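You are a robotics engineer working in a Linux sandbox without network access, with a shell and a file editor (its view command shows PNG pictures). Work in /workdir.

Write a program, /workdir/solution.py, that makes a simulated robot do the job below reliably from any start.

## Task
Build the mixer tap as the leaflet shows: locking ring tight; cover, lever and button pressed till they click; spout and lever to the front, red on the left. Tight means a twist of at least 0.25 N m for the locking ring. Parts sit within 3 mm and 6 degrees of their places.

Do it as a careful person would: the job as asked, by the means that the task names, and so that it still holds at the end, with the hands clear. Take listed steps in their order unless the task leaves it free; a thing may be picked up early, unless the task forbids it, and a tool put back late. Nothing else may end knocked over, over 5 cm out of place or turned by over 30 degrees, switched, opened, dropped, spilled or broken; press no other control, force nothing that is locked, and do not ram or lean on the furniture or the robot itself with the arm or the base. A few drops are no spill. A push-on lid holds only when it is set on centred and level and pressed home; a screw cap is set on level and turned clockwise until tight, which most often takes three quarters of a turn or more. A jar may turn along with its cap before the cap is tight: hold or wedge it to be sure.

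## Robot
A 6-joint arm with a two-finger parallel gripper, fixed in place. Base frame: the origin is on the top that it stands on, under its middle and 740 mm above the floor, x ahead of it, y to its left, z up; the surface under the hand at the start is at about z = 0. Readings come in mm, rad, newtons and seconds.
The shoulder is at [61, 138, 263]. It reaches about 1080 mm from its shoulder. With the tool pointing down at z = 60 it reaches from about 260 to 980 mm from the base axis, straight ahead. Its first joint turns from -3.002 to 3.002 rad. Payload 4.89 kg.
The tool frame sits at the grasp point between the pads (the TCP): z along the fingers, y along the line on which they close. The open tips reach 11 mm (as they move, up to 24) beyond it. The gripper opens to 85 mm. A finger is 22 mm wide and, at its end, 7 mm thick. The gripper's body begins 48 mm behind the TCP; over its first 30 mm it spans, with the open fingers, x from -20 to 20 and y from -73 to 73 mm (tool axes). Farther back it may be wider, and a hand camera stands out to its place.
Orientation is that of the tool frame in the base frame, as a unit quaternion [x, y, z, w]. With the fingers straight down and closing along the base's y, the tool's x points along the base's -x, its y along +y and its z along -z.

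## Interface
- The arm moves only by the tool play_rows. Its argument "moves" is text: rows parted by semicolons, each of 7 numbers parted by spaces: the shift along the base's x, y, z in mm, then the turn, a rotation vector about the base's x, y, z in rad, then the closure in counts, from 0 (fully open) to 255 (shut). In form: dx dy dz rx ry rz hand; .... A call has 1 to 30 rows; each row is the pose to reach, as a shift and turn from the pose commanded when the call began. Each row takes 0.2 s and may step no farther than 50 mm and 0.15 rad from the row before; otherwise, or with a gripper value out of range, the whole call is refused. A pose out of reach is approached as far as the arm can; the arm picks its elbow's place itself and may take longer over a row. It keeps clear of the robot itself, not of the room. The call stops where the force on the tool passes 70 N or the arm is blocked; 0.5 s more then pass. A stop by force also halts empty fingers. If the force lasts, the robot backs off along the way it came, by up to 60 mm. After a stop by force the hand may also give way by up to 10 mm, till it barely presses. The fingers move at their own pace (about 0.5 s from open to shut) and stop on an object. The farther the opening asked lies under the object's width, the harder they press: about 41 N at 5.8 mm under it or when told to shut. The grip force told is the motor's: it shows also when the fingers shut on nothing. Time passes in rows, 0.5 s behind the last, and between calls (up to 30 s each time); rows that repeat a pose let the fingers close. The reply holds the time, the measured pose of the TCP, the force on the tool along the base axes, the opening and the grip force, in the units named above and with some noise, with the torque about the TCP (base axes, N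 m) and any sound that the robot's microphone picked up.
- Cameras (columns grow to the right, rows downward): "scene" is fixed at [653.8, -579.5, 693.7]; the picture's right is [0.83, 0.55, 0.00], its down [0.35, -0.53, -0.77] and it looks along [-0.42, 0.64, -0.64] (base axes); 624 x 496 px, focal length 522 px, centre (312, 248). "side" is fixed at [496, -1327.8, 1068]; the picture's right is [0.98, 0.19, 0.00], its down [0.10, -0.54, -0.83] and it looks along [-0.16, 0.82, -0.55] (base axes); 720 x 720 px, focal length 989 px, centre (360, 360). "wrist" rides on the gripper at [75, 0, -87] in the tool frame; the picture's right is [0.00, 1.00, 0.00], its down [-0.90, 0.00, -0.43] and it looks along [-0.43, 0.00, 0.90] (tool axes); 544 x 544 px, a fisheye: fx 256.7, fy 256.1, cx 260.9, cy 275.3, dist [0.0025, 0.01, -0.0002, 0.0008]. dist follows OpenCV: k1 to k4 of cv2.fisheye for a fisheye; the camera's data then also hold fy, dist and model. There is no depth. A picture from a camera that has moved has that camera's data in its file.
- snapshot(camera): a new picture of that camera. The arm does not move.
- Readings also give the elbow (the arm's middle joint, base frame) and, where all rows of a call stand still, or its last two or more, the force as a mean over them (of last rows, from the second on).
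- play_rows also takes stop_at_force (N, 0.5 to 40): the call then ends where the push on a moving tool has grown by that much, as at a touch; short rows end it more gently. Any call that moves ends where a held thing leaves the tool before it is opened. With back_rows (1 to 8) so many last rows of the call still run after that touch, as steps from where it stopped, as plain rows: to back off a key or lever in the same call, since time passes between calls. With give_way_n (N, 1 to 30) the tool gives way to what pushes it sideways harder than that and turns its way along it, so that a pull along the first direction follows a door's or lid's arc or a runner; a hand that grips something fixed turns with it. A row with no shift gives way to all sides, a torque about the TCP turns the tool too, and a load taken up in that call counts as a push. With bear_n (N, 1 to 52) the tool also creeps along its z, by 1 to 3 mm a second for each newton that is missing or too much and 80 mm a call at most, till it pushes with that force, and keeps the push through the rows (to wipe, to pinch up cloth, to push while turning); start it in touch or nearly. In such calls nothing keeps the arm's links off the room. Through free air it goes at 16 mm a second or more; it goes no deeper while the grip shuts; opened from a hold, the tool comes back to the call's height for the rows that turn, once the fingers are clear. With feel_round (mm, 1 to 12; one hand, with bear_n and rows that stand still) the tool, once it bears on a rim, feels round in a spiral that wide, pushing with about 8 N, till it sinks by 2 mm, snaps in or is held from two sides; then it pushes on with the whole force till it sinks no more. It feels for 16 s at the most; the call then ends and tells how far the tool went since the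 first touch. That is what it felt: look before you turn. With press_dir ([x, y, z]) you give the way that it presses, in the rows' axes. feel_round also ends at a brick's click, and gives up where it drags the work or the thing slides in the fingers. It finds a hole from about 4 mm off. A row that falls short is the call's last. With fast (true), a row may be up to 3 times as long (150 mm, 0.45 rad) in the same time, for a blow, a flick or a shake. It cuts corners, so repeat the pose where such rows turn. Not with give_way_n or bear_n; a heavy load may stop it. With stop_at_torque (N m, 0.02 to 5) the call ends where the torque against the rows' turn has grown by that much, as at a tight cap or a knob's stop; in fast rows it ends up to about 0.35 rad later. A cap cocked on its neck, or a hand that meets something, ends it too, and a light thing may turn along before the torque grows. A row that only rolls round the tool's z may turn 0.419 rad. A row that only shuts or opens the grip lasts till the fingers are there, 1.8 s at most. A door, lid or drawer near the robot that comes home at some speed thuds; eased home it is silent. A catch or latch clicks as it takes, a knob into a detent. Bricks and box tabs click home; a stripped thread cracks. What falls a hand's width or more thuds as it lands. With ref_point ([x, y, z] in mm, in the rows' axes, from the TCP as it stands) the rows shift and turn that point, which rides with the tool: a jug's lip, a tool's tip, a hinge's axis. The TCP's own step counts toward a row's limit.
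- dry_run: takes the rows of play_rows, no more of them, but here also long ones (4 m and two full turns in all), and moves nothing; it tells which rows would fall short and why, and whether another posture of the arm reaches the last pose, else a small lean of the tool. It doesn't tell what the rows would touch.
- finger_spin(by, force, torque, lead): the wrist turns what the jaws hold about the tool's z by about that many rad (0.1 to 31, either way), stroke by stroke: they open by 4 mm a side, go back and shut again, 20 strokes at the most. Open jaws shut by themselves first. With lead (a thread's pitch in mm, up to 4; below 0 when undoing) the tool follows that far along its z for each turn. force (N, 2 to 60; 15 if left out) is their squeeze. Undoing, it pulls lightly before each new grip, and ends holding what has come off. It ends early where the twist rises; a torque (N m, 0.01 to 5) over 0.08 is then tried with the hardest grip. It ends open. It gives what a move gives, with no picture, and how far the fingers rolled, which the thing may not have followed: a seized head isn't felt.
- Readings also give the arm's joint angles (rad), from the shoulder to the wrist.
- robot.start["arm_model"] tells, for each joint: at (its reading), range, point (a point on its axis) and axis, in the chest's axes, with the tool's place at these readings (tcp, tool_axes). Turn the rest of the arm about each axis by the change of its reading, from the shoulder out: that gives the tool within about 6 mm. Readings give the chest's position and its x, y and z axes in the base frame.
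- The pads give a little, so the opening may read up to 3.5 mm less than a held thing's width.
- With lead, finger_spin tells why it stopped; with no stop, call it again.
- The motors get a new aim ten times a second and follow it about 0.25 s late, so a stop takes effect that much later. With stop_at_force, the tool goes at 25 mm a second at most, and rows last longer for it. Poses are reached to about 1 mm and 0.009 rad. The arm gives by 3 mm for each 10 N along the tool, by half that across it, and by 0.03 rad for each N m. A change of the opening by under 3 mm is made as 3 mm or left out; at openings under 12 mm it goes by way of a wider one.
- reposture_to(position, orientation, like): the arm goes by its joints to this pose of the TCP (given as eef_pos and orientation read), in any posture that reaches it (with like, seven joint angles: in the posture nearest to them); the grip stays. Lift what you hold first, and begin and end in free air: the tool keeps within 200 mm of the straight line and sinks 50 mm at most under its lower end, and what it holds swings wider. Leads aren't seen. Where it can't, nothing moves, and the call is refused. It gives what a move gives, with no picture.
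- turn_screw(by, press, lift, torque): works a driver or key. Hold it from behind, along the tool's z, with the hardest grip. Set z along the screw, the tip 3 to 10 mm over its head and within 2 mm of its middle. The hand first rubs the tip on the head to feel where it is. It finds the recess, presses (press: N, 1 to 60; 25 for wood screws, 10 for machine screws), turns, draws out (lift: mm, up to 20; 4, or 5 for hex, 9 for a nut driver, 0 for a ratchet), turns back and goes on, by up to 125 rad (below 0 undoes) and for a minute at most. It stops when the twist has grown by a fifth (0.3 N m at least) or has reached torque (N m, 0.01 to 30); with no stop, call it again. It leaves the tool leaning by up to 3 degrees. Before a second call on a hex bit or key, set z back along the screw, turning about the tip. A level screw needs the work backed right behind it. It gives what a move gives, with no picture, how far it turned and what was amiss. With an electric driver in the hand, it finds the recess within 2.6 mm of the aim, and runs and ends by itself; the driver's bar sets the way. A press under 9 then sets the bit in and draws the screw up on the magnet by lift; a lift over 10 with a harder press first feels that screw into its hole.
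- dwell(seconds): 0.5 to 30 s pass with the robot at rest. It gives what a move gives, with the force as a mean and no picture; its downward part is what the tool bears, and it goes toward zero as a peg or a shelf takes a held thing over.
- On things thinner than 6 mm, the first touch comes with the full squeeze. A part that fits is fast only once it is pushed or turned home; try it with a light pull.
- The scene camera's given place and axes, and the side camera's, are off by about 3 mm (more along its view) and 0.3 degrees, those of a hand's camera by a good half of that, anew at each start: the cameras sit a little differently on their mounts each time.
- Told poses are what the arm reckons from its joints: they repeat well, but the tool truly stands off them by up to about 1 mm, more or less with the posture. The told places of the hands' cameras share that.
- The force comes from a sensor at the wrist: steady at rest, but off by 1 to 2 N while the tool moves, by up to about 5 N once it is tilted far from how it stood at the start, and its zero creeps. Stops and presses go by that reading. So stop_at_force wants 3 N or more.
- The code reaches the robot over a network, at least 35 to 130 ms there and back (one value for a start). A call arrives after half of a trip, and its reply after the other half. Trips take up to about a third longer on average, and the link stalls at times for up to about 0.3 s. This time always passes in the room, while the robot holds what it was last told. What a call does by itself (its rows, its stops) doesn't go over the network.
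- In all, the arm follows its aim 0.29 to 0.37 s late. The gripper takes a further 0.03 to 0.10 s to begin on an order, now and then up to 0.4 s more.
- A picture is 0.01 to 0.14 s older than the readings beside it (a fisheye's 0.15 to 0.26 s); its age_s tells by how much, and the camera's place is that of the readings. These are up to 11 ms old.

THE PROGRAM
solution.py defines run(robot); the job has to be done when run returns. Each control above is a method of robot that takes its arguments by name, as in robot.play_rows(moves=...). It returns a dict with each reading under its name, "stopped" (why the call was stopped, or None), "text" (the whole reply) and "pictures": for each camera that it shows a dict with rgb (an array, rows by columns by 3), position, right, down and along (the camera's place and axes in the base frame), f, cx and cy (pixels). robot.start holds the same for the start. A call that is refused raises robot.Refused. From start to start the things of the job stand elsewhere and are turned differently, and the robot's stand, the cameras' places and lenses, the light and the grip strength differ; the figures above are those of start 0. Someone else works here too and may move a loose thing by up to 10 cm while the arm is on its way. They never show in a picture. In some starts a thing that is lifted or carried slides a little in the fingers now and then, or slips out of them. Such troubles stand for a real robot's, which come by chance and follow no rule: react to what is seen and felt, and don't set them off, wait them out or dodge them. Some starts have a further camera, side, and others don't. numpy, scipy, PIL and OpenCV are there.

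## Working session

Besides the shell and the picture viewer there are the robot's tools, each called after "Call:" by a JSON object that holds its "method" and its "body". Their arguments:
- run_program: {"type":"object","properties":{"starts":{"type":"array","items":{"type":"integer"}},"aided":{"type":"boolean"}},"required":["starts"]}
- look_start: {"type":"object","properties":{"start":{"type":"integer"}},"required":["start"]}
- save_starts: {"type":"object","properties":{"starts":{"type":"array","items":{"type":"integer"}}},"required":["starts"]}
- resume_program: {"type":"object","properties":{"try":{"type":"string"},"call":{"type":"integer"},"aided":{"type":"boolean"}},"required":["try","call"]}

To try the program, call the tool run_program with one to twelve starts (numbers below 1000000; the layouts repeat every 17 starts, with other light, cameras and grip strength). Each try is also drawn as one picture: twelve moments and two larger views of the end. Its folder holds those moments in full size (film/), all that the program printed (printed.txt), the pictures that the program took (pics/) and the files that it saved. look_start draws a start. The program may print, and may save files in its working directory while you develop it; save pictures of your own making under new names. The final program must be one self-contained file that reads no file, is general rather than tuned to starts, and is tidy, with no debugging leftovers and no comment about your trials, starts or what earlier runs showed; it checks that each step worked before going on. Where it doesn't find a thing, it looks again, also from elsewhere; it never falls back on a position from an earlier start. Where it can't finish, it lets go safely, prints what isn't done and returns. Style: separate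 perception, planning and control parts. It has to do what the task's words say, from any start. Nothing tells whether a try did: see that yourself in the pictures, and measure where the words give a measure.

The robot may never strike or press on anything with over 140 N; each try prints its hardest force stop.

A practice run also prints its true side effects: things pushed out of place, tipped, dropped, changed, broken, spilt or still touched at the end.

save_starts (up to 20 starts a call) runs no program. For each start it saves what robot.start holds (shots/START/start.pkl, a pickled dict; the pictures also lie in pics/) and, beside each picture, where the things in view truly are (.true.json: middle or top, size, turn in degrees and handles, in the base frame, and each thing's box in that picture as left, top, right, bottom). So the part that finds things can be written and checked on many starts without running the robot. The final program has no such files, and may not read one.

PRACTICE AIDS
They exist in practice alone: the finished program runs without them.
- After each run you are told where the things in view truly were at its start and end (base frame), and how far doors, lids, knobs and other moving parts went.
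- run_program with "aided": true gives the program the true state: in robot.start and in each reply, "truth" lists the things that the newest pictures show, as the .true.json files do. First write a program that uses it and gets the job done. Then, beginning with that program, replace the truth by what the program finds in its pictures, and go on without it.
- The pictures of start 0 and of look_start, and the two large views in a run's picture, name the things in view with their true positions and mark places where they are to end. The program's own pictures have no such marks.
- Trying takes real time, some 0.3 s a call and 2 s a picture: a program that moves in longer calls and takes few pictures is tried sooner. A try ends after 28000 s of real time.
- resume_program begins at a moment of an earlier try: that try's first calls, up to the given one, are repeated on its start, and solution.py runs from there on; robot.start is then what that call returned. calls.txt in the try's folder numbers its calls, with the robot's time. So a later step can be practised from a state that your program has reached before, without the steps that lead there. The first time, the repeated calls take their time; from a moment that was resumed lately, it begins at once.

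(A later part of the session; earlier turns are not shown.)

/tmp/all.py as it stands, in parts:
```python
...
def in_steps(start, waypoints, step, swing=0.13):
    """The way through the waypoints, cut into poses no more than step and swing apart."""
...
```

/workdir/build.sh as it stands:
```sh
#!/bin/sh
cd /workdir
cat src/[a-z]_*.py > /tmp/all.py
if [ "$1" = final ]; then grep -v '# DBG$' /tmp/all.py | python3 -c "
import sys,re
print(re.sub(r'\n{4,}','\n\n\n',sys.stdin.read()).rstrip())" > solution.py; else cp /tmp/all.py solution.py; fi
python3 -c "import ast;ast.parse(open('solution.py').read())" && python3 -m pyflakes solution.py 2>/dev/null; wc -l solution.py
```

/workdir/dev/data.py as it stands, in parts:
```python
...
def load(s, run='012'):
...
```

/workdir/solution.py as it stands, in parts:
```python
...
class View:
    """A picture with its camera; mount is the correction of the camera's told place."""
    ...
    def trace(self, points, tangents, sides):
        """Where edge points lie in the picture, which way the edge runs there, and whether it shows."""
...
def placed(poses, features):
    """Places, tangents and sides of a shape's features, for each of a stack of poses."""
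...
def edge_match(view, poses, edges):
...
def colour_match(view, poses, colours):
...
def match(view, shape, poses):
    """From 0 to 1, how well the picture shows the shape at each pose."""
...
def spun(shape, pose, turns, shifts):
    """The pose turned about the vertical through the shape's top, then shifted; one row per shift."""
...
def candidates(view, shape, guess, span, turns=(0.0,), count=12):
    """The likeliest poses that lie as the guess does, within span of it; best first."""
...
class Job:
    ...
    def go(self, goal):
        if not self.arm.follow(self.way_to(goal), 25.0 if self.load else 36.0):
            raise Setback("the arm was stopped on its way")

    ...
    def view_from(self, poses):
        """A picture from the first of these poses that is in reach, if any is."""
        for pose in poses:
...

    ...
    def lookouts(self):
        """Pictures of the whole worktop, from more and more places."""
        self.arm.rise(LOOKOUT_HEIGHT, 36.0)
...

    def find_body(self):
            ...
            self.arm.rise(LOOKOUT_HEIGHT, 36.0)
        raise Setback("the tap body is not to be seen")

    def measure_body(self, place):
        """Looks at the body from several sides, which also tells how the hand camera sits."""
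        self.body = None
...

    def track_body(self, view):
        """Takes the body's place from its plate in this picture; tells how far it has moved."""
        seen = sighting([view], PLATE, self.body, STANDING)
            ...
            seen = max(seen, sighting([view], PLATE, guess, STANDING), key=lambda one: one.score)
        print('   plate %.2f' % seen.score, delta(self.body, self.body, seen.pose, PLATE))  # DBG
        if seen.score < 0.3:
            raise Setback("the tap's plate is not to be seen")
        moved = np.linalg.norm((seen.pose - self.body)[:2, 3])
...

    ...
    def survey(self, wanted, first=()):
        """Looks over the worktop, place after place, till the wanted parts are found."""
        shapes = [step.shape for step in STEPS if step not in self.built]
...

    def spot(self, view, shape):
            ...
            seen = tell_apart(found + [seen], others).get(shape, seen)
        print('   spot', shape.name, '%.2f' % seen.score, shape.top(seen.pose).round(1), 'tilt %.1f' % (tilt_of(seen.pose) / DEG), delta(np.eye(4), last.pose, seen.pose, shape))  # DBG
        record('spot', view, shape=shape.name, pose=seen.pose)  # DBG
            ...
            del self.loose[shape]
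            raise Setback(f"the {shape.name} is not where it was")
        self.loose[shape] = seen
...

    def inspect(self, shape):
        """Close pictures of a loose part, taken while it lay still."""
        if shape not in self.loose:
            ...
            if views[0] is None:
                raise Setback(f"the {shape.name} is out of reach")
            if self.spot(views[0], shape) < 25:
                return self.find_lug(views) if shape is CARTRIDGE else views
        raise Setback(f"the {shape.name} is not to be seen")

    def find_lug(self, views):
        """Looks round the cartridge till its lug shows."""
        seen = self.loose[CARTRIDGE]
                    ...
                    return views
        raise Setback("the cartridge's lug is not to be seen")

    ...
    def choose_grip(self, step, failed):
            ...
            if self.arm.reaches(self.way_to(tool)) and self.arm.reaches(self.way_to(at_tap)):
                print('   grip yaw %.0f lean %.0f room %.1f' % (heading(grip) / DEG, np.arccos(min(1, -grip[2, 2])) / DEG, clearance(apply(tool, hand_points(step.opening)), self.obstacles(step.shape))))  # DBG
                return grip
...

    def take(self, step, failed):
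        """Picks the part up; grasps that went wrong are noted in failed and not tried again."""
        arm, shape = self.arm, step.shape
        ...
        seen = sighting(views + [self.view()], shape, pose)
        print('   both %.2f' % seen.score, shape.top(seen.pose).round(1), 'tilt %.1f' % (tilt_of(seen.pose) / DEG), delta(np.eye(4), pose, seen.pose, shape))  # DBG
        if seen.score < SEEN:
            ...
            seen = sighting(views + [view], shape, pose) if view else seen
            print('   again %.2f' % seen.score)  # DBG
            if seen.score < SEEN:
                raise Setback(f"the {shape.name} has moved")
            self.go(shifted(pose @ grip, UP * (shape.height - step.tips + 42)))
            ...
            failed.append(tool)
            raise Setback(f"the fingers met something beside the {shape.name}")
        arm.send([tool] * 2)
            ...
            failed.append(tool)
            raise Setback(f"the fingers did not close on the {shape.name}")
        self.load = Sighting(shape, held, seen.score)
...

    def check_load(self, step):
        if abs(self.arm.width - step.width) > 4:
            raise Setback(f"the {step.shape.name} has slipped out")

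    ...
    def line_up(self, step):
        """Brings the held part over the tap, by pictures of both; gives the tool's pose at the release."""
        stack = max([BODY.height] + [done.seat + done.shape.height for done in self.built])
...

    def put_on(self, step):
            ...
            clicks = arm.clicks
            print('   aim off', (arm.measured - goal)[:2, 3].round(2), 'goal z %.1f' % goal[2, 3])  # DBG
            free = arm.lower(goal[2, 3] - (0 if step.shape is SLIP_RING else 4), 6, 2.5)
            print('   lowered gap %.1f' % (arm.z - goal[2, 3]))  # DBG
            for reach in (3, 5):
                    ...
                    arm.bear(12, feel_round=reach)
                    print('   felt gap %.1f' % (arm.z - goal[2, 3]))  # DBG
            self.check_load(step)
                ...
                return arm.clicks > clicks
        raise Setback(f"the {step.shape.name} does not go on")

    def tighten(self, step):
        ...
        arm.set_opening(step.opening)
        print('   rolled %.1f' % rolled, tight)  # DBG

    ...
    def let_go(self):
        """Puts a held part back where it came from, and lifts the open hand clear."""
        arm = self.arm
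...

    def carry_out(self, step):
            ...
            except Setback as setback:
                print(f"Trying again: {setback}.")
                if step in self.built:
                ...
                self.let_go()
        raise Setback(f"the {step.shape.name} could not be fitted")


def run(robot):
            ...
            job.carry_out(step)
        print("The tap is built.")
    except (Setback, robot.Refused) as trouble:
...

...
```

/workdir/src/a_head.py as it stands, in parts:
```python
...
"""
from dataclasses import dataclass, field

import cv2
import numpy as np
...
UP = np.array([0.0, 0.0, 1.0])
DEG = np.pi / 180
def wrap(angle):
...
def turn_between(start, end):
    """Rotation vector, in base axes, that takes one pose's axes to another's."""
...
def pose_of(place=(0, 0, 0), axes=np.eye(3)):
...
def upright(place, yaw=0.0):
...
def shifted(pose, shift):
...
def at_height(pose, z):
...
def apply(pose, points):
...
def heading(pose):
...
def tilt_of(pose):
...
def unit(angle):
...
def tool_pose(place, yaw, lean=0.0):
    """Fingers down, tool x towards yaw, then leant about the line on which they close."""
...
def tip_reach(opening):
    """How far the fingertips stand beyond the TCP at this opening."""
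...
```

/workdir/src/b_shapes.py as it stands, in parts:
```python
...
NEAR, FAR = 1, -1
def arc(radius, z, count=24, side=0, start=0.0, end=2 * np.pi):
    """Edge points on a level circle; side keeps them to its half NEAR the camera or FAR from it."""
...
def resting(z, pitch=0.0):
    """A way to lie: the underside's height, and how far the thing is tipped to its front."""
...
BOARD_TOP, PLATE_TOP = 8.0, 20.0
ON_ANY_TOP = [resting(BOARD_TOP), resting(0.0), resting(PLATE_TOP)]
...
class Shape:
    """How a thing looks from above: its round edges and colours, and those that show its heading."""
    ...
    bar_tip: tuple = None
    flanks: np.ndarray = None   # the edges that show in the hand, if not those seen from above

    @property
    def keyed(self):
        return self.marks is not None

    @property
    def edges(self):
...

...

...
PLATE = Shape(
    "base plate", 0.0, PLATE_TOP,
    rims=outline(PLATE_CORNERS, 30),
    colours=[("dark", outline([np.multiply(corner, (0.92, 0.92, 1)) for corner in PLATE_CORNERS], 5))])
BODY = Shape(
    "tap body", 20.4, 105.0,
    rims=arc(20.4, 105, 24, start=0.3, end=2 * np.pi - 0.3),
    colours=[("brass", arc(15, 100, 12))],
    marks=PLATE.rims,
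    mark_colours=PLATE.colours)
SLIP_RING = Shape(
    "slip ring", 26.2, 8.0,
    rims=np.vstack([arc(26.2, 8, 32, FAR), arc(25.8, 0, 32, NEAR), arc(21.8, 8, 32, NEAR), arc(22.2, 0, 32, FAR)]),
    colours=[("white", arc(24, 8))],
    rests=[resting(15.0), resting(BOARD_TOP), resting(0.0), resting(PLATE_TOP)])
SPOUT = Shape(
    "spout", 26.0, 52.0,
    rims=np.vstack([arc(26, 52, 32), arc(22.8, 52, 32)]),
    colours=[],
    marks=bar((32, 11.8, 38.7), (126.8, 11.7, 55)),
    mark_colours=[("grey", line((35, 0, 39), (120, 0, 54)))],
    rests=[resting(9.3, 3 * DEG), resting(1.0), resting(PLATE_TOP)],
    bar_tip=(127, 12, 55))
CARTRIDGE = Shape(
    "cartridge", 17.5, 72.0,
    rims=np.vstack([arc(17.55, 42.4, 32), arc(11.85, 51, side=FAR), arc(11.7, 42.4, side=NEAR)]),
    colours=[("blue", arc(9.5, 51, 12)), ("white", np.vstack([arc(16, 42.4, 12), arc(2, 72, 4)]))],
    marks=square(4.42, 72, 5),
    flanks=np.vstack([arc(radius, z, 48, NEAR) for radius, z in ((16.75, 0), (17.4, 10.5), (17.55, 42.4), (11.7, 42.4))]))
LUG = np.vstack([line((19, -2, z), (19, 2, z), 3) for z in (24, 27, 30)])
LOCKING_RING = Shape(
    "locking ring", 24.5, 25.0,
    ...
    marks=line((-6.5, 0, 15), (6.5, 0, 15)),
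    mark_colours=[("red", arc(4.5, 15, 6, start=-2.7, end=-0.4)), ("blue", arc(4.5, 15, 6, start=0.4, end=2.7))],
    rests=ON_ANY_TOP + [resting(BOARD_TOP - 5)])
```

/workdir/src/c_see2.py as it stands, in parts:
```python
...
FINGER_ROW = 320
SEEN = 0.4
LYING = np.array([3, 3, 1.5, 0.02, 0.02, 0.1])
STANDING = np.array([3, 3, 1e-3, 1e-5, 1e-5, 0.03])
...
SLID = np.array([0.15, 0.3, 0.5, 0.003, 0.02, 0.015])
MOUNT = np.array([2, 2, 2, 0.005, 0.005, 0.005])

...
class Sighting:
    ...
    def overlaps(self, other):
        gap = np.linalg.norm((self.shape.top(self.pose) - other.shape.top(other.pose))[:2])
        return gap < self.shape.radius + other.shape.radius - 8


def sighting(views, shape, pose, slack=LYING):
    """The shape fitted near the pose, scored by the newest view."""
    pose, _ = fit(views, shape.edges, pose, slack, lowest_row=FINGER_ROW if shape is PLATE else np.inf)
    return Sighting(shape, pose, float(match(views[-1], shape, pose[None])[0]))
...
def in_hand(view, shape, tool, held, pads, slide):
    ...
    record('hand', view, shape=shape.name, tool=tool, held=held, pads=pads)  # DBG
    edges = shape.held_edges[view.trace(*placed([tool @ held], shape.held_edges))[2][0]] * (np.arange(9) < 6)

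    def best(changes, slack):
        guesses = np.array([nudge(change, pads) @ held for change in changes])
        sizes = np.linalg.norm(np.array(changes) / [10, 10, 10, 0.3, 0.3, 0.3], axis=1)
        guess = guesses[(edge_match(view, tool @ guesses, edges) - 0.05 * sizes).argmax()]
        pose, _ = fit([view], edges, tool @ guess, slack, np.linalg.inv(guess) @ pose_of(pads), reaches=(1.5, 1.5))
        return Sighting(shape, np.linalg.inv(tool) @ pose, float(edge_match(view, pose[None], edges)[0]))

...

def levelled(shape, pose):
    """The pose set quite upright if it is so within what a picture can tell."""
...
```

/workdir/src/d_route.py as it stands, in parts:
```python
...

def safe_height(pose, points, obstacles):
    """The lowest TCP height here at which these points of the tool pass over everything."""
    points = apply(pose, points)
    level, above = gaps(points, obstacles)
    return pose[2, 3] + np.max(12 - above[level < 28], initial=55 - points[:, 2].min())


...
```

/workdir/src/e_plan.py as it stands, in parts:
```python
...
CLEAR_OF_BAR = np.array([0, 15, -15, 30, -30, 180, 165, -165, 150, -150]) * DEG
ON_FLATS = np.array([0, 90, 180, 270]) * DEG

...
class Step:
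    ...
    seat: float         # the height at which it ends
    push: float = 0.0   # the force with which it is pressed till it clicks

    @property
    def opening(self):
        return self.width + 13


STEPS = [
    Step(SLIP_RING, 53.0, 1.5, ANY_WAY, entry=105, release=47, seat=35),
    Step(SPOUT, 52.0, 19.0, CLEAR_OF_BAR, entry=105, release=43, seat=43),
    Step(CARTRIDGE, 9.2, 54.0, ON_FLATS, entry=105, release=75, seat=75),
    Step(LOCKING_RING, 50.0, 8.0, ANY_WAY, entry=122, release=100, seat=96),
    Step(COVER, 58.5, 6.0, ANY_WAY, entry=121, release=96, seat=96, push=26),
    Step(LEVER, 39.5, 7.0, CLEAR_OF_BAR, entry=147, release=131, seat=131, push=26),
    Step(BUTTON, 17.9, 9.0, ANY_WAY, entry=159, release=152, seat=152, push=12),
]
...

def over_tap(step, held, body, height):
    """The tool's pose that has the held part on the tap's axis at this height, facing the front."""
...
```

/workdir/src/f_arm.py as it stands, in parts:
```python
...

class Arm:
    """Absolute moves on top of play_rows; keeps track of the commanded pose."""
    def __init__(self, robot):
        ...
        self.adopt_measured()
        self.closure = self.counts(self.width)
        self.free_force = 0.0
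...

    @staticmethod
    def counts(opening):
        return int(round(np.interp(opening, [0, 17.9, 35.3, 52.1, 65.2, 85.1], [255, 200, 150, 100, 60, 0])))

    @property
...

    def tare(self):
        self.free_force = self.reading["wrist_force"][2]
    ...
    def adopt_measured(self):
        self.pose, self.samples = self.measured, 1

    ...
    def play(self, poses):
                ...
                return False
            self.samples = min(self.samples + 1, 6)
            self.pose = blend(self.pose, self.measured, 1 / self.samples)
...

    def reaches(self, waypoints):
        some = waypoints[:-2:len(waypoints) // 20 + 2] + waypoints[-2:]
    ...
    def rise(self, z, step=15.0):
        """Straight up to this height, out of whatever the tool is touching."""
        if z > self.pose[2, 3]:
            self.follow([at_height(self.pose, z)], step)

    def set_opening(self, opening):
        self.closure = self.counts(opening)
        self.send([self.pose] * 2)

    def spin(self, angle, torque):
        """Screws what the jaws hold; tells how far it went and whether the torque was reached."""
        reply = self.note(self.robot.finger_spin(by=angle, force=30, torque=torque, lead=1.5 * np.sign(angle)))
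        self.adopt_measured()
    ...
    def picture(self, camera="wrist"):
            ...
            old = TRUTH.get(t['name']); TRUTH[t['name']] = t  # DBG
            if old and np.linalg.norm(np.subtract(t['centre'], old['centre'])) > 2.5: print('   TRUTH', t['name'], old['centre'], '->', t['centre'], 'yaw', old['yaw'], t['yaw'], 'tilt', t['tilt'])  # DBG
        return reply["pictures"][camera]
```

```bash
cd /workdir; python3 - <<'EOF'
p='src/b_shapes.py'; s=open(p).read()
s=s.replace('''    flanks: np.ndarray = None   # the edges that show in the hand, if not those seen from above
''','''    from_side: "Shape" = None   # how it looks in the hand, if the fingers hide its top
''')
s=s.replace('''    @property
    def held_edges(self):
        return self.edges if self.flanks is None else self.flanks

''','')
s=s.replace('''    flanks=np.vstack([arc(radius, z, 48, NEAR) for radius, z in ((16.75, 0), (17.4, 10.5), (17.55, 42.4), (11.7, 42.4))]))''',
'''    from_side=Shape(
        "cartridge", 17.5, 72.0,
        rims=np.vstack([arc(r, z, 48, NEAR) for r, z in ((16.75, 0), (17.4, 10.5), (17.55, 42.4), (11.7, 42.4))]),
        colours=[("blue", np.vstack([arc(17, 5, 24, NEAR), arc(11.7, 46, 24, NEAR)])), ("grey", arc(17.5, 36, 24, NEAR))]))''')
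s=s.replace('''start=0.4, end=2.7))],
    rests=ON_ANY_TOP + [resting(BOARD_TOP - 5)])''','''start=0.4, end=2.7))])''')
s=s.replace("rests=[resting(9.3, 3 * DEG), resting(1.0), resting(PLATE_TOP)],","rests=[resting(9.3, 3 * DEG), resting(BOARD_TOP + 10, 23 * DEG), resting(10.0, 23 * DEG)],")
open(p,'w').write(s)

p='src/c_see2.py'; s=open(p).read()
s=s.replace('''    edges = shape.held_edges[view.trace(*placed([tool @ held], shape.held_edges))[2][0]] * (np.arange(9) < 6)

''','''
    def showing(features):
        return features[view.trace(*placed([tool @ held], features))[2][0]] * (np.arange(9) < 6)

    edges = showing((shape.from_side or shape).edges)
    colours = [(name, showing(patch)) for name, patch in shape.from_side.colours] if shape.from_side else []

    def score(poses):
        return edge_match(view, poses, edges) * colour_match(view, poses, colours)

''')
s=s.replace("(edge_match(view, tool @ guesses, edges) - 0.05 * sizes)","(score(tool @ guesses) - 0.05 * sizes)")
s=s.replace("float(edge_match(view, pose[None], edges)[0]))","float(score(pose[None])[0]))")
a=s.index('def levelled')
s=s[:a]+'''def settled(views, seen):
    """The sighting set into one of the shape's ways to rest, if a picture can't tell it from that."""
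    shape, top = seen.shape, seen.shape.top(seen.pose)
    for rest in shape.rests:
        pose = upright((0, 0, 0), heading(seen.pose)) @ rest
        off = top - shape.top(pose)
        if abs(off[2]) < 3.9 and np.linalg.norm(turn_between(pose, seen.pose)) < 4 * DEG:
            return sighting(views, shape, shifted(pose, off * [1, 1, 0]), STANDING)
    return seen


def spout_on(view, seat):
    """The sighting of the spout on the tap, however it is swung."""
    poses = spun(SPOUT, seat, np.arange(-120, 121) * DEG, [(0, 0, 0)])[0]
    pose = poses[edge_match(view, poses, SPOUT.marks).argmax()]
    pose, _ = fit([view], SPOUT.marks, pose, SWINGING, pivot=np.eye(4))
    return Sighting(SPOUT, pose, float(edge_match(view, pose[None], SPOUT.marks)[0]))
'''
s=s.replace("MOUNT = np","SWINGING = np.array([0.2, 0.2, 0.5, 0.003, 0.01, 0.03])\nMOUNT = np")
open(p,'w').write(s)

p='src/d_route.py'; s=open(p).read()
s=s.replace('''def safe_height(pose, points, obstacles):
    """The lowest TCP height here at which these points of the tool pass over everything."""
    points = apply(pose, points)
    level, above = gaps(points, obstacles)
    return pose[2, 3] + np.max(12 - above[level < 28], initial=55 - points[:, 2].min())
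''','''def everywhere(height):
    """One column that covers the whole worktop."""
    return np.array([(0, 0, 5000, height)], float)


def safe_height(pose, points, obstacles):
    """The lowest TCP height here at which these points of the tool pass over everything."""
    level, above = gaps(apply(pose, points), obstacles)
    return pose[2, 3] + np.max(14 - above[level < 28])
''')
open(p,'w').write(s)

p='src/e_plan.py'; s=open(p).read()
s=s.replace('''ON_FLATS =''','''OVER_BAR = np.array([90, 80, 100, -90, -80, -100]) * DEG  # one finger over the bar, so that it can't sag
ON_FLATS =''')
s=s.replace('''    push: float = 0.0   # the force with which it is pressed till it clicks
''','''    clicks: bool = False
    spread: float = 0.0  # the opening at which the fingertips press on its top
''')
s=s.replace('''        return self.width + 13
''','''        return self.width + 13

    @property
    def pads(self):
        """The middle of the pads' touch on the part, in the tool's frame."""
        return UP * (tip_reach(self.width) - (self.shape.height - self.tips) / 2)
''')
s=s.replace("Step(SPOUT, 52.0, 19.0, CLEAR_OF_BAR,","Step(SPOUT, 52.0, 41.5, OVER_BAR,")
s=s.replace("release=100, seat=96),","release=100, seat=96, spread=28),")
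s=s.replace("seat=96, push=26)","seat=96, clicks=True, spread=28)").replace("seat=131, push=26)","seat=131, clicks=True)").replace("seat=152, push=12)","seat=152, clicks=True)")
open(p,'w').write(s)

p='src/f_arm.py'; s=open(p).read()
s=s.replace("print('      ","log('      ").replace("print('   TRUTH","log('   TRUTH")
s=s.replace("self.pose, self.samples = self.measured, 1","self.pose, self.samples = self.measured, 0")
s=s.replace("self.samples = min(self.samples + 1, 6)","self.samples = min(self.samples + 1, 5)")
s=s.replace('''    def reaches(self''','''    def settle(self, pose):
        """A short move that ends exactly at the pose, also after the tool was pushed aside."""
        for _ in range(3):
            self.follow([pose], 6.0)
            if np.linalg.norm((self.measured - pose)[:3, 3]) < 0.9:
                break

    def reaches(self''')
open(p,'w').write(s)
EOF
cat > src/g_job.py <<'EOF'


# ------------------------------------------------------------------ control: the job

LOOKOUT_HEIGHT = 350.0
PEG_TOP = 40.0
BOARD_PLACES = [(50, -290, 0), (50, 290, 0)]
OTHER_PLACES = [(60, 0, 0), (170, -150, 0), (170, 150, 0), (40, -430, 0), (40, 430, 0)]
HOME = 2.5          # a part that stops within this height of its place is home
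TIGHT = 0.45        # N m
THREAD_LEAD = 1.5


class Job:
    def __init__(self, robot):
        self.arm = Arm(robot)
        self.mount = np.eye(4)  # the correction of the hand camera's place
        self.body = None        # the tap body's pose
        self.fixtures = STAND
        self.loose = {}         # the latest sighting of each part that lies about
        self.phantoms = []      # faint sightings that a closer look did not bear out
        self.built = []
        self.load = None        # the held part's sighting, in the tool's frame
        self.source = None      # its sighting where it was picked up
        self.lost_at = []       # where to look first for a part that has got away

    # ---- getting about

    def obstacles(self, without=None):
        things = [(shape, seen.pose) for shape, seen in self.loose.items() if shape is not without]
        if self.body is not None:
            things += [(BODY, self.body)] + [(step.shape, self.seat_of(step)) for step in self.built]
        return np.vstack([self.fixtures] + [columns(*thing) for thing in things])

    def airspace(self):
        """The obstacles for a journey: a loose part may have been moved to anywhere."""
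        tallest = max([PEG_TOP] + [BOARD_TOP + shape.height for shape in self.loose])
        return np.vstack([self.obstacles(), everywhere(tallest)])

    def seat_of(self, step):
        return self.body @ pose_of(UP * step.seat)

    def hand_and_load(self):
        points = hand_points(self.arm.width)
        return np.vstack([points, apply(self.load.pose, underside(self.load.shape))]) if self.load else points

    def way_to(self, goal):
        return route(self.arm.pose, goal, self.hand_and_load(), self.airspace())

    def go(self, goal):
        if not self.arm.follow(self.way_to(goal), 25.0 if self.load else 36.0):
            raise Setback("the arm was stopped on its way")

    def back_out(self, step=8.0):
        """Straight up till the hand and its load are clear of everything."""
        return self.arm.rise(safe_height(self.arm.pose, self.hand_and_load(), self.airspace()), step)

    def view(self):
        return View(self.arm.picture(), self.mount)

    def view_from(self, poses):
        """A picture from the first of these poses that is in reach, if any is."""
        for pose in poses:
            if abs(split_tool(pose)[0]) < ROLL_LIMIT and self.arm.reaches(self.way_to(pose)):
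                self.go(pose)
                return self.view()
        return None

    # ---- finding the tap body

    def lookouts(self):
        """Pictures of the whole worktop, from more and more places."""
        self.arm.rise(LOOKOUT_HEIGHT, 36.0)
        yield self.view()
        yield View(self.arm.picture("scene"))
        for bearing in (0.0, 0.7, -0.7, 1.3):
            place = np.append(FIRST_AXIS, LOOKOUT_HEIGHT) + 520 * unit(bearing)
            view = self.view_from([tool_pose(place, neutral_yaw(place))])
            if view:
                yield view

    def find_body(self):
        for view in self.lookouts():
            guess = candidates(view, BODY, pose_of((450, 100, 0)), 650)[0]
            if match(view, BODY, guess[None])[0] > 0.25 and self.measure_body(guess[:3, 3]):
                self.fixtures = np.vstack([STAND, leaflet_columns(self.body)])
                return
            self.arm.rise(LOOKOUT_HEIGHT, 36.0)
        raise Setback("the tap body is not to be seen")

    def measure_body(self, place):
        """Looks at the body from several sides, which also tells how the hand camera sits."""
        self.body = None
        above = self.view_from(viewpoints(place, 300, setbacks=(40, 90)))
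        seen = above and sighting([above], BODY, candidates(above, BODY, pose_of(place), 110)[0], STANDING)
        if not seen or seen.score < SEEN:
            return False
        self.body = seen.pose
        views = [self.view_from(viewpoints(seen.pose[:3, 3], height, [angle], [0]))
                 for angle, height in ((0.8, 220), (1.6, 150), (0, 150), (-1.6, 150))]
        views = [view for view in views if view]
        if len(views) < 3:
            return False
        pose, mount = fit(views, BODY.edges, seen.pose, STANDING, mount_slack=MOUNT,
                          reaches=(7, 5, 3, 2, 1.5, 1.5), lowest_row=FINGER_ROW)
        log('body', pose[:3, 3].round(1), '%.1f' % (heading(pose) / DEG), mount[:3, 3].round(1), [round(float(match(view, BODY, pose[None])[0]), 2) for view in views])  # DBG
        if min(match(view, BODY, pose[None])[0] for view in views) < SEEN:
            return False
        self.body, self.mount = pose, mount
        return True

    def track_body(self, view):
        """Takes the body's place from its plate in this picture; tells how far it has moved."""
        seen = sighting([view], PLATE, self.body, STANDING)
        if seen.score < 0.55:
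            guess = candidates(view, PLATE, self.body, 115, np.arange(-24, 25, 4) * DEG)[0]
            seen = max(seen, sighting([view], PLATE, guess, STANDING), key=lambda one: one.score)
        log('   plate %.2f' % seen.score, delta(self.body, self.body, seen.pose, PLATE))  # DBG
        if seen.score < 0.3:
            raise Setback("the tap's plate is not to be seen")
        moved = np.linalg.norm((seen.pose - self.body)[:2, 3])
        self.body = seen.pose
        return moved

    # ---- finding the parts

    def survey(self, wanted):
        """Looks over the worktop, place after place, till the wanted parts are found."""
        shapes = [step.shape for step in STEPS if step not in self.built]
        places = [*self.lost_at, *apply(self.body, BOARD_PLACES + OTHER_PLACES)]
        self.lost_at, found = [], []
        for count, (height, place) in enumerate(product((250, 190), places)):
            view = self.view_from(viewpoints(place, height))
            if view is None:
                continue
            for shape in shapes:
                thorough = shape in wanted and (len(wanted) == 1 or count > 1 and shape not in self.loose)
                found += sightings(view, shape, place, 200, shape.rests if thorough else shape.rests[:1])
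            record('survey', view, shape=wanted[0].name, place=place)  # DBG
            found = [one for one in found if not any(one.repeats(phantom) for phantom in self.phantoms)]
            self.loose = tell_apart(found + list(self.loose.values()))
            log('survey', count, {s.name: (o.pose[:3, 3].round().tolist(), round(o.score, 2)) for s, o in self.loose.items()})  # DBG
            if all(shape in self.loose and (self.loose[shape].score > SURE or count > 2) for shape in wanted):
                return

    def dismiss(self, shape, reason):
        seen = self.loose.pop(shape)
        if seen.score < SURE:
            self.phantoms.append(seen)
        else:
            self.lost_at = [seen.pose[:3, 3]]
        raise Setback(f"the {shape.name} {reason}")

    def spot(self, view, shape):
        """The part in a close picture: where it was, or else anywhere near by. Tells how far it has moved."""
        last = self.loose[shape]
        seen = sighting([view], shape, candidates(view, shape, last.pose, 8)[0])
        if seen.score < 0.6:
            others = [other for other in self.loose.values() if other is not last]
            found = sightings(view, shape, last.pose[:3, 3], 125, shape.rests)
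            seen = tell_apart(found + [seen], others).get(shape, seen)
        log('   spot', shape.name, '%.2f' % seen.score, shape.top(seen.pose).round(1), 'tilt %.1f' % (tilt_of(seen.pose) / DEG), delta(np.eye(4), last.pose, seen.pose, shape))  # DBG
        record('spot', view, shape=shape.name, pose=seen.pose)  # DBG
        if seen.score < SEEN:
            self.dismiss(shape, "is not where it was")
        self.loose[shape] = seen
        return np.linalg.norm(shape.top(seen.pose) - shape.top(last.pose))

    def inspect(self, shape):
        """Close pictures of a loose part, taken while it lay still."""
        if shape not in self.loose:
            self.survey([shape])
        for _ in range(4):
            if shape not in self.loose:
                break
            top = shape.top(self.loose[shape].pose)
            views = [self.view_from(viewpoints(top, top[2] + 70))]
            if views[0] is None:
                self.dismiss(shape, "is out of reach")
            if self.spot(views[0], shape) < 25:
                return self.find_lug(views) if shape is CARTRIDGE else views
        raise Setback(f"the {shape.name} is not to be seen")

    def find_lug(self, views):
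        """Looks round the cartridge till its lug shows."""
        seen = self.loose[CARTRIDGE]
        top = CARTRIDGE.top(seen.pose)
        for angle in (0.0, 2.1, -2.1, 1.0, -1.0, 2.7):
            view = self.view_from(viewpoints(top, top[2] + 45, [angle], [0, 30]))
            if view:
                views.append(view)
                seen = sighting(views, CARTRIDGE, seen.pose)
                pose = with_lug_in_front(views, seen.pose)
                if pose is not None:
                    self.loose[CARTRIDGE] = Sighting(CARTRIDGE, pose, seen.score)
                    return views
        raise Setback("the cartridge's lug is not to be seen")

    # ---- taking a part

    def choose_grip(self, step, failed):
        pose = self.loose[step.shape].pose
        for grip in grasps(step, pose, self.body, self.obstacles(without=step.shape)):
            tool = pose @ grip
            if any(alike(tool, other) for other in failed):
                continue
            at_tap = over_tap(step, np.linalg.inv(grip), self.body, step.release)
            if self.arm.reaches(self.way_to(tool)) and self.arm.reaches(self.way_to(at_tap)):
                log('   grip yaw %.0f lean %.0f room %.1f' % (heading(grip) / DEG, np.arccos(min(1, -grip[2, 2])) / DEG, clearance(apply(tool, hand_points(step.opening)), self.obstacles(step.shape))))  # DBG
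                return grip
        failed.clear()
        self.dismiss(step.shape, "is out of reach")

    def approach(self, step, failed):
        """Brings the hand over the part and measures it once more from there; gives the grip."""
        shape = step.shape
        views = self.inspect(shape)
        grip = self.choose_grip(step, failed)
        pose = self.loose[shape].pose
        above = shifted(pose @ grip, UP * (shape.height - step.tips + 42))
        self.go(above)
        last_views = [self.view()]
        seen = sighting(views + last_views, shape, pose)
        log('   both %.2f' % seen.score, shape.top(seen.pose).round(1), 'tilt %.1f' % (tilt_of(seen.pose) / DEG), delta(np.eye(4), pose, seen.pose, shape))  # DBG
        record('above', last_views[0], shape=shape.name, pose=seen.pose)  # DBG
        if seen.score < SEEN:  # glare can wash out one view of a shiny part
            top = shape.top(pose)
            last_views = [self.view_from(viewpoints(top, top[2] + 70, (1.5, -1.5, 0), (20, 110))) or self.view()]
            seen = sighting(views + last_views, shape, pose)
            log('   again %.2f' % seen.score)  # DBG
            if seen.score < SEEN:
                raise Setback(f"the {shape.name} has moved")
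            self.go(above)
        self.loose[shape] = settled(views + last_views, seen)
        log('   settled %.2f' % self.loose[shape].score, delta(np.eye(4), seen.pose, self.loose[shape].pose, shape))  # DBG
        return grip

    def take(self, step, failed):
        """Picks the part up; grasps that went wrong are noted in failed and not tried again."""
        arm, shape = self.arm, step.shape
        arm.closure = arm.counts(85)
        grip = self.approach(step, failed)
        pose = self.loose[shape].pose
        tool = pose @ grip
        arm.closure = arm.counts(step.opening)
        arm.follow([shifted(tool, UP * (shape.height - step.tips + 12))], 15.0)
        if not arm.lower(tool[2, 3], 7, 4.0):
            failed.append(tool)
            raise Setback(f"the fingers met something beside the {shape.name}")
        arm.send([tool] * 2)
        held = np.linalg.inv(arm.measured) @ pose
        held[1, 3] -= (held @ (0, 0, step.tips, 1))[1]
        arm.set_opening(max(step.width - 10, 0))
        if abs(arm.width - step.width) > 3:
            failed.append(tool)
            raise Setback(f"the fingers did not close on the {shape.name}")
        self.source = self.loose.pop(shape)
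        self.load = Sighting(shape, held, self.source.score)
        record('grasp', self.view(), shape=shape.name, tool=arm.measured, held=held)  # DBG
        if not (arm.follow([levelled(shape, arm.pose @ held) @ np.linalg.inv(held)], 4.0) and self.back_out()):
            raise Setback(f"the {shape.name} was not lifted")

    def check_load(self, step):
        if abs(self.arm.width - step.width) > 4:
            raise Setback(f"the {step.shape.name} has slipped out")

    def let_go(self):
        """Puts a held part back where it came from, and lifts the open hand clear."""
        arm = self.arm
        if self.load and arm.holds():
            tool = self.source.pose @ np.linalg.inv(self.load.pose)
            self.back_out()
            arm.follow(self.way_to(shifted(tool, UP * PEG_TOP)), 25.0)
            arm.tare()
            if not arm.lower(tool[2, 3] - 8, 5, 2.5) and arm.z > tool[2, 3] + 12:
                arm.bear(9, feel_round=5)
            self.loose[self.load.shape] = self.source
        elif self.load:
            self.lost_at = [(self.source.pose[:3, 3] + arm.pose[:3, 3]) / 2, arm.pose[:3, 3], self.source.pose[:3, 3]]
        self.load = None
        arm.set_opening(min(arm.width + 12, 85))
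        self.back_out(15.0)

    # ---- putting it on the tap

    def line_up(self, step, slid_across):
        """Brings the held part over the tap, by pictures of both; gives the tool's pose at the release."""
        stack = max([BODY.height] + [done.seat + done.shape.height for done in self.built])
        for _ in range(4):
            self.go(over_tap(step, self.load.pose, self.body, stack + 18))
            self.check_load(step)
            view, held = self.view(), self.load.pose
            moved = self.track_body(view)
            slide = np.cross(held[:3, 2], (0, 1, 0)) if slid_across else -held[:3, 2]
            self.load = in_hand(view, step.shape, self.arm.measured, held, step.pads, slide)
            if self.load.score < 0.3:
                self.load.pose = held
                raise Setback(f"the {step.shape.name} has turned in the fingers")
            if moved < 10 and np.linalg.norm(turn_between(held, self.load.pose)) < 12 * DEG:
                break
        return over_tap(step, self.load.pose, self.body, step.release)

    def feed(self, step, goal):
        """Lowers the held part towards the goal, feeling for the way in; tells how far short it stays."""
        arm, clicks = self.arm, self.arm.clicks
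        arm.follow([shifted(goal, UP * (step.entry - step.release + 22))], 12.0)
        arm.follow([shifted(goal, UP * (step.entry - step.release + 6))], 8.0)
        arm.tare()
        log('   aim off', (arm.measured - goal)[:2, 3].round(2), 'goal z %.1f' % goal[2, 3])  # DBG
        free = arm.lower(goal[2, 3] - (0 if step.shape is SLIP_RING else 6), 6, 2.5)
        log('   lowered gap %.1f' % (arm.z - goal[2, 3]))  # DBG
        for reach in (3, 5):
            self.check_load(step)
            if not free and arm.clicks == clicks and arm.z > goal[2, 3] + HOME:
                caught = arm.z
                arm.bear(12, feel_round=reach)
                log('   felt gap %.1f' % (arm.z - goal[2, 3]))  # DBG
                if caught - arm.z > 2 and arm.z < goal[2, 3] + 2 * HOME:
                    break
        self.check_load(step)
        return 0.0 if arm.clicks > clicks else arm.z - goal[2, 3]

    def put_on(self, step):
        """Sets the held part on the tap and lets go of it there."""
        slid_across = False
        for _ in range(3):
            gap = self.feed(step, self.line_up(step, slid_across))
            if gap < (2 * HOME if step.spread else HOME):
                self.arm.set_opening(step.opening)
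                self.load = None
                return
            # Where the part stands on the rim, its height is known, so the next picture tells the rest.
            miss = gap - (step.entry - step.release)
            slid_across = abs(miss) < 8
            if slid_across:
                self.load.pose = self.load.pose @ pose_of(-UP * miss)
            self.back_out()
        raise Setback(f"the {step.shape.name} does not go on")

    # ---- making it fast

    def touch_top(self, step):
        """Sets the fingertips on the part's top; tells how far above its place that is."""
        arm = self.arm
        height = step.seat + step.shape.height + tip_reach(step.spread)
        over = tool_pose((*self.body[:2, 3], height + 14), heading(arm.pose))
        arm.rise(over[2, 3])
        arm.closure = arm.counts(step.spread)
        arm.settle(over)
        arm.set_opening(step.spread)
        arm.tare()
        arm.lower(height - 6, 5, 2.0)
        log('   top gap %.1f' % (arm.z - height))  # DBG
        return arm.z - height

    def press(self, step, clicks):
        """Presses the part with the fingertips, unless it has clicked since this count."""
        arm = self.arm
        if arm.clicks > clicks:
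            return
        gap = self.touch_top(step)
        for force in (32, 45):
            if arm.clicks == clicks and gap < 2 * HOME:
                arm.bear(force, rows=12)
        log('   pressed, clicks', arm.clicks - clicks)  # DBG
        if arm.clicks == clicks:
            self.loose[step.shape] = Sighting(step.shape, shifted(self.seat_of(step), UP * gap), 1.0)
            raise Setback(f"the {step.shape.name} has not clicked")

    def tighten(self, step):
        """Starts the locking ring on its thread and screws it down till it is tight."""
        arm = self.arm
        for _ in range(3):
            grip = self.body @ pose_of(UP * step.release) @ grip_on(step, 0, 0)
            arm.set_opening(step.opening)
            arm.settle(grip)
            arm.set_opening(step.width - 10)
            arm.bear(6, spin=1.5, stop_at_torque=0.4)
            arm.set_opening(step.opening)
            arm.settle(grip)
            rolled, tight = 0.0, False
            while not tight and rolled < 40:
                angle, tight = arm.spin(25, TIGHT, THREAD_LEAD)
                rolled += max(angle, 5)
            arm.set_opening(step.opening)
            log('   rolled %.1f' % rolled, tight)  # DBG
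            if self.touch_top(step) < HOME and tight:
                return
            self.look_at_tap(step)
            if tight:
                arm.set_opening(step.opening)
                arm.settle(grip)
                arm.spin(-rolled - 3, 2 * TIGHT, -THREAD_LEAD)
        raise GiveUp("the locking ring does not get tight")

    def look_at_tap(self, step, yaw=0.0):
        self.back_out(15.0)
        self.arm.closure = self.arm.counts(85)
        self.go(self.body @ tool_pose((0, 0, step.seat + step.shape.height + 60), yaw))
        view = self.view()
        self.track_body(view)
        record('seated', view, shape=step.shape.name, body=self.body)  # DBG
        s = sighting([view], step.shape, self.seat_of(step), np.array([.5, .5, 2, .01, .01, .1]))  # DBG
        log('   seated', step.shape.name, '%.2f' % s.score, delta(self.body, self.seat_of(step), s.pose, step.shape))  # DBG
        return view

    def spout_swing(self):
        """How far the spout is swung from the front, seen from a side where the lever doesn't hide it."""
        found = []
        for yaw in (np.pi / 2, -np.pi / 2):
            if abs(split_tool(self.body @ tool_pose((0, 0, 0), yaw))[0]) < ROLL_LIMIT:
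                view = self.look_at_tap(self.built[-1], yaw)
                found.append(spout_on(view, self.seat_of(SPOUT_STEP)))
                log('   spout %.2f swing %.1f' % (found[-1].score, wrap(heading(found[-1].pose) - heading(self.body)) / DEG))  # DBG
        seen = max(found, key=lambda one: one.score)
        return wrap(heading(seen.pose) - heading(self.body)) if seen.score > SEEN else None

    def straighten_spout(self):
        """Swings the spout to the front if it points elsewhere; tells whether it is there."""
        arm = self.arm
        for _ in range(3):
            swing = self.spout_swing()
            if swing is None or abs(swing) < 3 * DEG:
                return swing is not None
            way = [self.seat_of(SPOUT_STEP) @ upright((0, 0, 0), angle) @ SPOUT_END for angle in np.linspace(swing, 0, 12)]
            arm.closure = arm.counts(50)
            self.go(way[0] @ pose_of(-UP * 110))
            if arm.follow(way[:1], 8.0):
                arm.set_opening(28)
                arm.follow(way, 3.0)
            arm.set_opening(50)
            arm.follow([arm.pose @ pose_of(-UP * 110)], 15.0)
        return False

    # ---- a whole step

    def carry_out(self, step):
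        failed = []
        for _ in range(8):
            try:
                log('STEP', step.shape.name)  # DBG
                self.take(step, failed)
                clicks = self.arm.clicks
                self.put_on(step)
                if step.clicks:
                    self.press(step, clicks)
                elif step.shape is LOCKING_RING:
                    self.tighten(step)
                self.built.append(step)
                self.look_at_tap(step)  # DBG
                self.back_out(15.0)
                return
            except Setback as setback:
                print(f"Trying again: {setback}.")
                log(f"Trying again: {setback}.")  # DBG
                if step in self.built: return  # DBG
                self.let_go()
        raise GiveUp(f"the {step.shape.name} could not be fitted")


def run(robot):
    job = Job(robot)
    try:
        job.find_body()
        job.survey([step.shape for step in STEPS])
        for step in STEPS:
            job.carry_out(step)
        print("The tap is built." if job.straighten_spout() else "Not done: the spout may not point to the front.")
    except (Setback, GiveUp, robot.Refused) as trouble:
        job.let_go()
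        missing = [step.shape.name for step in STEPS if step not in job.built]
        print(f"Stopped: {trouble}. Not done: {', '.join(missing) or 'the check that the spout points to the front'}.")
    finally:  # DBG
        import pickle; pickle.dump(RECORD, open('log.pkl', 'wb')); open('log.txt', 'w').write('\n'.join(LOG) + '\n')  # DBG
    job.arm.rise(min(280, ceiling(job.arm.pose[:3, 3])))
EOF
python3 - <<'EOF'
p='/workdir/src/a_head.py'; s=open(p).read()
s=s.replace("from dataclasses import dataclass, field\n","from dataclasses import dataclass, field\nfrom itertools import product\n")
open(p,'w').write(s)
p='/workdir/src/c_see2.py'; s=open(p).read()
s=s.replace("SEEN = 0.4\n","SEEN, SURE = 0.4, 0.55\n")
s=s.replace('''other.shape.radius - 8

''','''other.shape.radius - 8

    def repeats(self, other):
        return self.shape is other.shape and self.overlaps(other) and self.score < other.score + 0.1

''')
open(p,'w').write(s)
p='/workdir/src/e_plan.py'; s=open(p).read()
s=s.replace('''clicks=True),
]
''','''clicks=True),
]
SPOUT_STEP = STEPS[1]
SPOUT_END = tool_pose((114, 0, 43), 0, -0.45) @ pose_of(-UP * 18)  # the fingers astride the spout's end, in its frame
''')
s=s.replace('''def over_tap(''','''def alike(tool, other):
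    """Whether two grasps put the fingers in much the same places."""
    return np.linalg.norm((tool - other)[:3, 3]) < 8 and abs(tool[:3, 1] @ other[:3, 1]) > 0.97


def levelled(shape, pose):
    """The part's pose raised just off its support and set upright."""
    middle = apply(pose, UP * shape.height / 3)
    return upright(middle + UP * (2 + shape.radius * np.sin(tilt_of(pose)) - shape.height / 3), heading(pose))


def over_tap(''')
open(p,'w').write(s)
p='/workdir/src/f_arm.py'; s=open(p).read()
s=s.replace('''class Arm:''','''class GiveUp(Exception):
    """The job can't be finished."""


class Arm:''')
s=s.replace('''        if z > self.pose[2, 3]:
            self.follow([at_height(self.pose, z)], step)
''','''        return z <= self.pose[2, 3] or self.follow([at_height(self.pose, z)], step)
''')
s=s.replace('''    def tare(self):''','''    def holds(self):
        return self.reading["gripper_force"] > 5 and self.width > max(self.asked + 4, 3)

    def tare(self):''')
s=s.replace("def spin(self, angle, torque):","def spin(self, angle, torque, lead):").replace("lead=1.5 * np.sign(angle)","lead=lead")
# keep the opening in mm rather than counts
s=s.replace("self.closure = self.counts(self.width)","self.asked = self.width").replace("self.closure = self.counts(opening)","self.asked = opening")
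s=s.replace('''    @staticmethod
    def counts(opening):
        return int(round(np.interp(opening, [0, 17.9, 35.3, 52.1, 65.2, 85.1], [255, 200, 150, 100, 60, 0])))
''','''    @property
    def closure(self):
        """The gripper's counts for the opening asked."""
        return int(round(np.interp(self.asked, [0, 17.9, 35.3, 52.1, 65.2, 85.1], [255, 200, 150, 100, 60, 0])))
''')
open(p,'w').write(s)
import re
p='/workdir/src/g_job.py'; s=open(p).read()
s=re.sub(r'(self\.)?arm\.closure = (self\.)?arm\.counts\((.*)\)', lambda m:(m.group(1) or '')+'arm.asked = '+m.group(3), s)
open(p,'w').write(s)
EOF
./build.sh; python3 - <<'EOF'
import sys; sys.path.insert(0,'/workdir')
import solution as S, numpy as np
print(S.SPOUT_END.round(2))
EOF
```

```text
1388 solution.py
[[  0.9    0.    -0.43 121.83]
 [  0.    -1.     0.     0.  ]
 [ -0.43   0.    -0.9   59.21]
 [  0.     0.     0.     1.  ]]
```

```bash
cd /workdir; python3 - <<'EOF'
p='/workdir/src/g_job.py'; s=open(p).read()
s=s.replace('''        if arm.clicks == clicks:
            self.loose''','''        if arm.clicks == clicks and not (gap < HOME and self.is_fast(step)):
            self.loose''')
s=s.replace('''    def press(self, step, clicks):''','''    def is_fast(self, step):
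        """Tries the part with a light pull."""
        arm, grip = self.arm, self.seat_of(step) @ grip_on(step, 0, 0)
        self.back_out()
        arm.set_opening(step.opening)
        self.go(grip)
        arm.set_opening(step.width - 10)
        fast = not arm.send(in_steps(grip, [shifted(grip, UP * 5)], 0.5), stop_at_force=5)
        arm.adopt_measured()
        arm.set_opening(step.opening)
        log('   fast', fast)  # DBG
        return fast

    def press(self, step, clicks):''')
open(p,'w').write(s)
EOF
./build.sh
cat > dev/sum.py <<'EOF'
import sys,re,glob
# compact digest of logs: sum.py RUN [starts...]
run=sys.argv[1]
for d in sorted(glob.glob(f'/workdir/runs/{run}_start*'),key=lambda d:int(d.split('start')[1])):
    s=d.split('start')[1]
    if len(sys.argv)>2 and s not in sys.argv[2:]: continue
    try: T=open(d+'/log.txt').read().splitlines()
    except Exception: print('==',s,'no log'); continue
    out=[]
    for t in T:
        u=t.strip()
        if u.startswith('STEP'): out.append('\n  '+u[5:9]+':')
        elif u.startswith('hand'):
            m=re.search(r'kept (\S+) \[(.*?)\] slid (\S+) \[(.*?)\]',u); k,sl=float(m[1]),float(m[3])
            v=(m[4] if sl>k+0.06 else m[2]).replace('|','').split()
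            out.append(('SLID%.2f>%.2f'%(sl,k) if sl>k+0.06 else 'k%.2f'%k)+'(%s %s %s p%s y%s)'%(v[0],v[1],v[2],v[4],v[5]))
        elif u.startswith('lowered'): out.append('L'+u.split()[-1])
        elif u.startswith('felt'): out.append('F'+u.split()[-1])
        elif u.startswith('top gap'): out.append('T'+u.split()[-1])
        elif u.startswith('pressed'): out.append('P'+u.split()[-1])
        elif u.startswith('grip') and u.split()[4]!='0': out.append('lean'+u.split()[4])
        elif u.startswith(('rolled','Trying','fast','spout','again')): out.append(u.replace('Trying again: the ','!!'))
        elif u.startswith('plate'):
            v=re.search(r'\[(.*?)\]',u)[1].replace('|','').split()
            if abs(float(v[0]))+abs(float(v[1]))>2.5: out.append('PLATE(%s,%s)'%(v[0],v[1]))
        elif u.startswith('spot'):
            v=re.findall(r'\[(.*?)\]',u)[-1].replace('|','').split()
            if abs(float(v[0]))+abs(float(v[1]))>10: out.append('MOVED(%s,%s)'%(v[0],v[1]))
        elif 'left the tool' in u: out.append('LEFT@z'+re.search(r'\[(.*?)\]',u)[1].split()[2])
        if 'heard' in u: out.append('<'+re.search(r'heard: ([^/]*)',u)[1].strip()+'>')
    print('==',s,' '.join(out))
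EOF
```

```text
1401 solution.py
```

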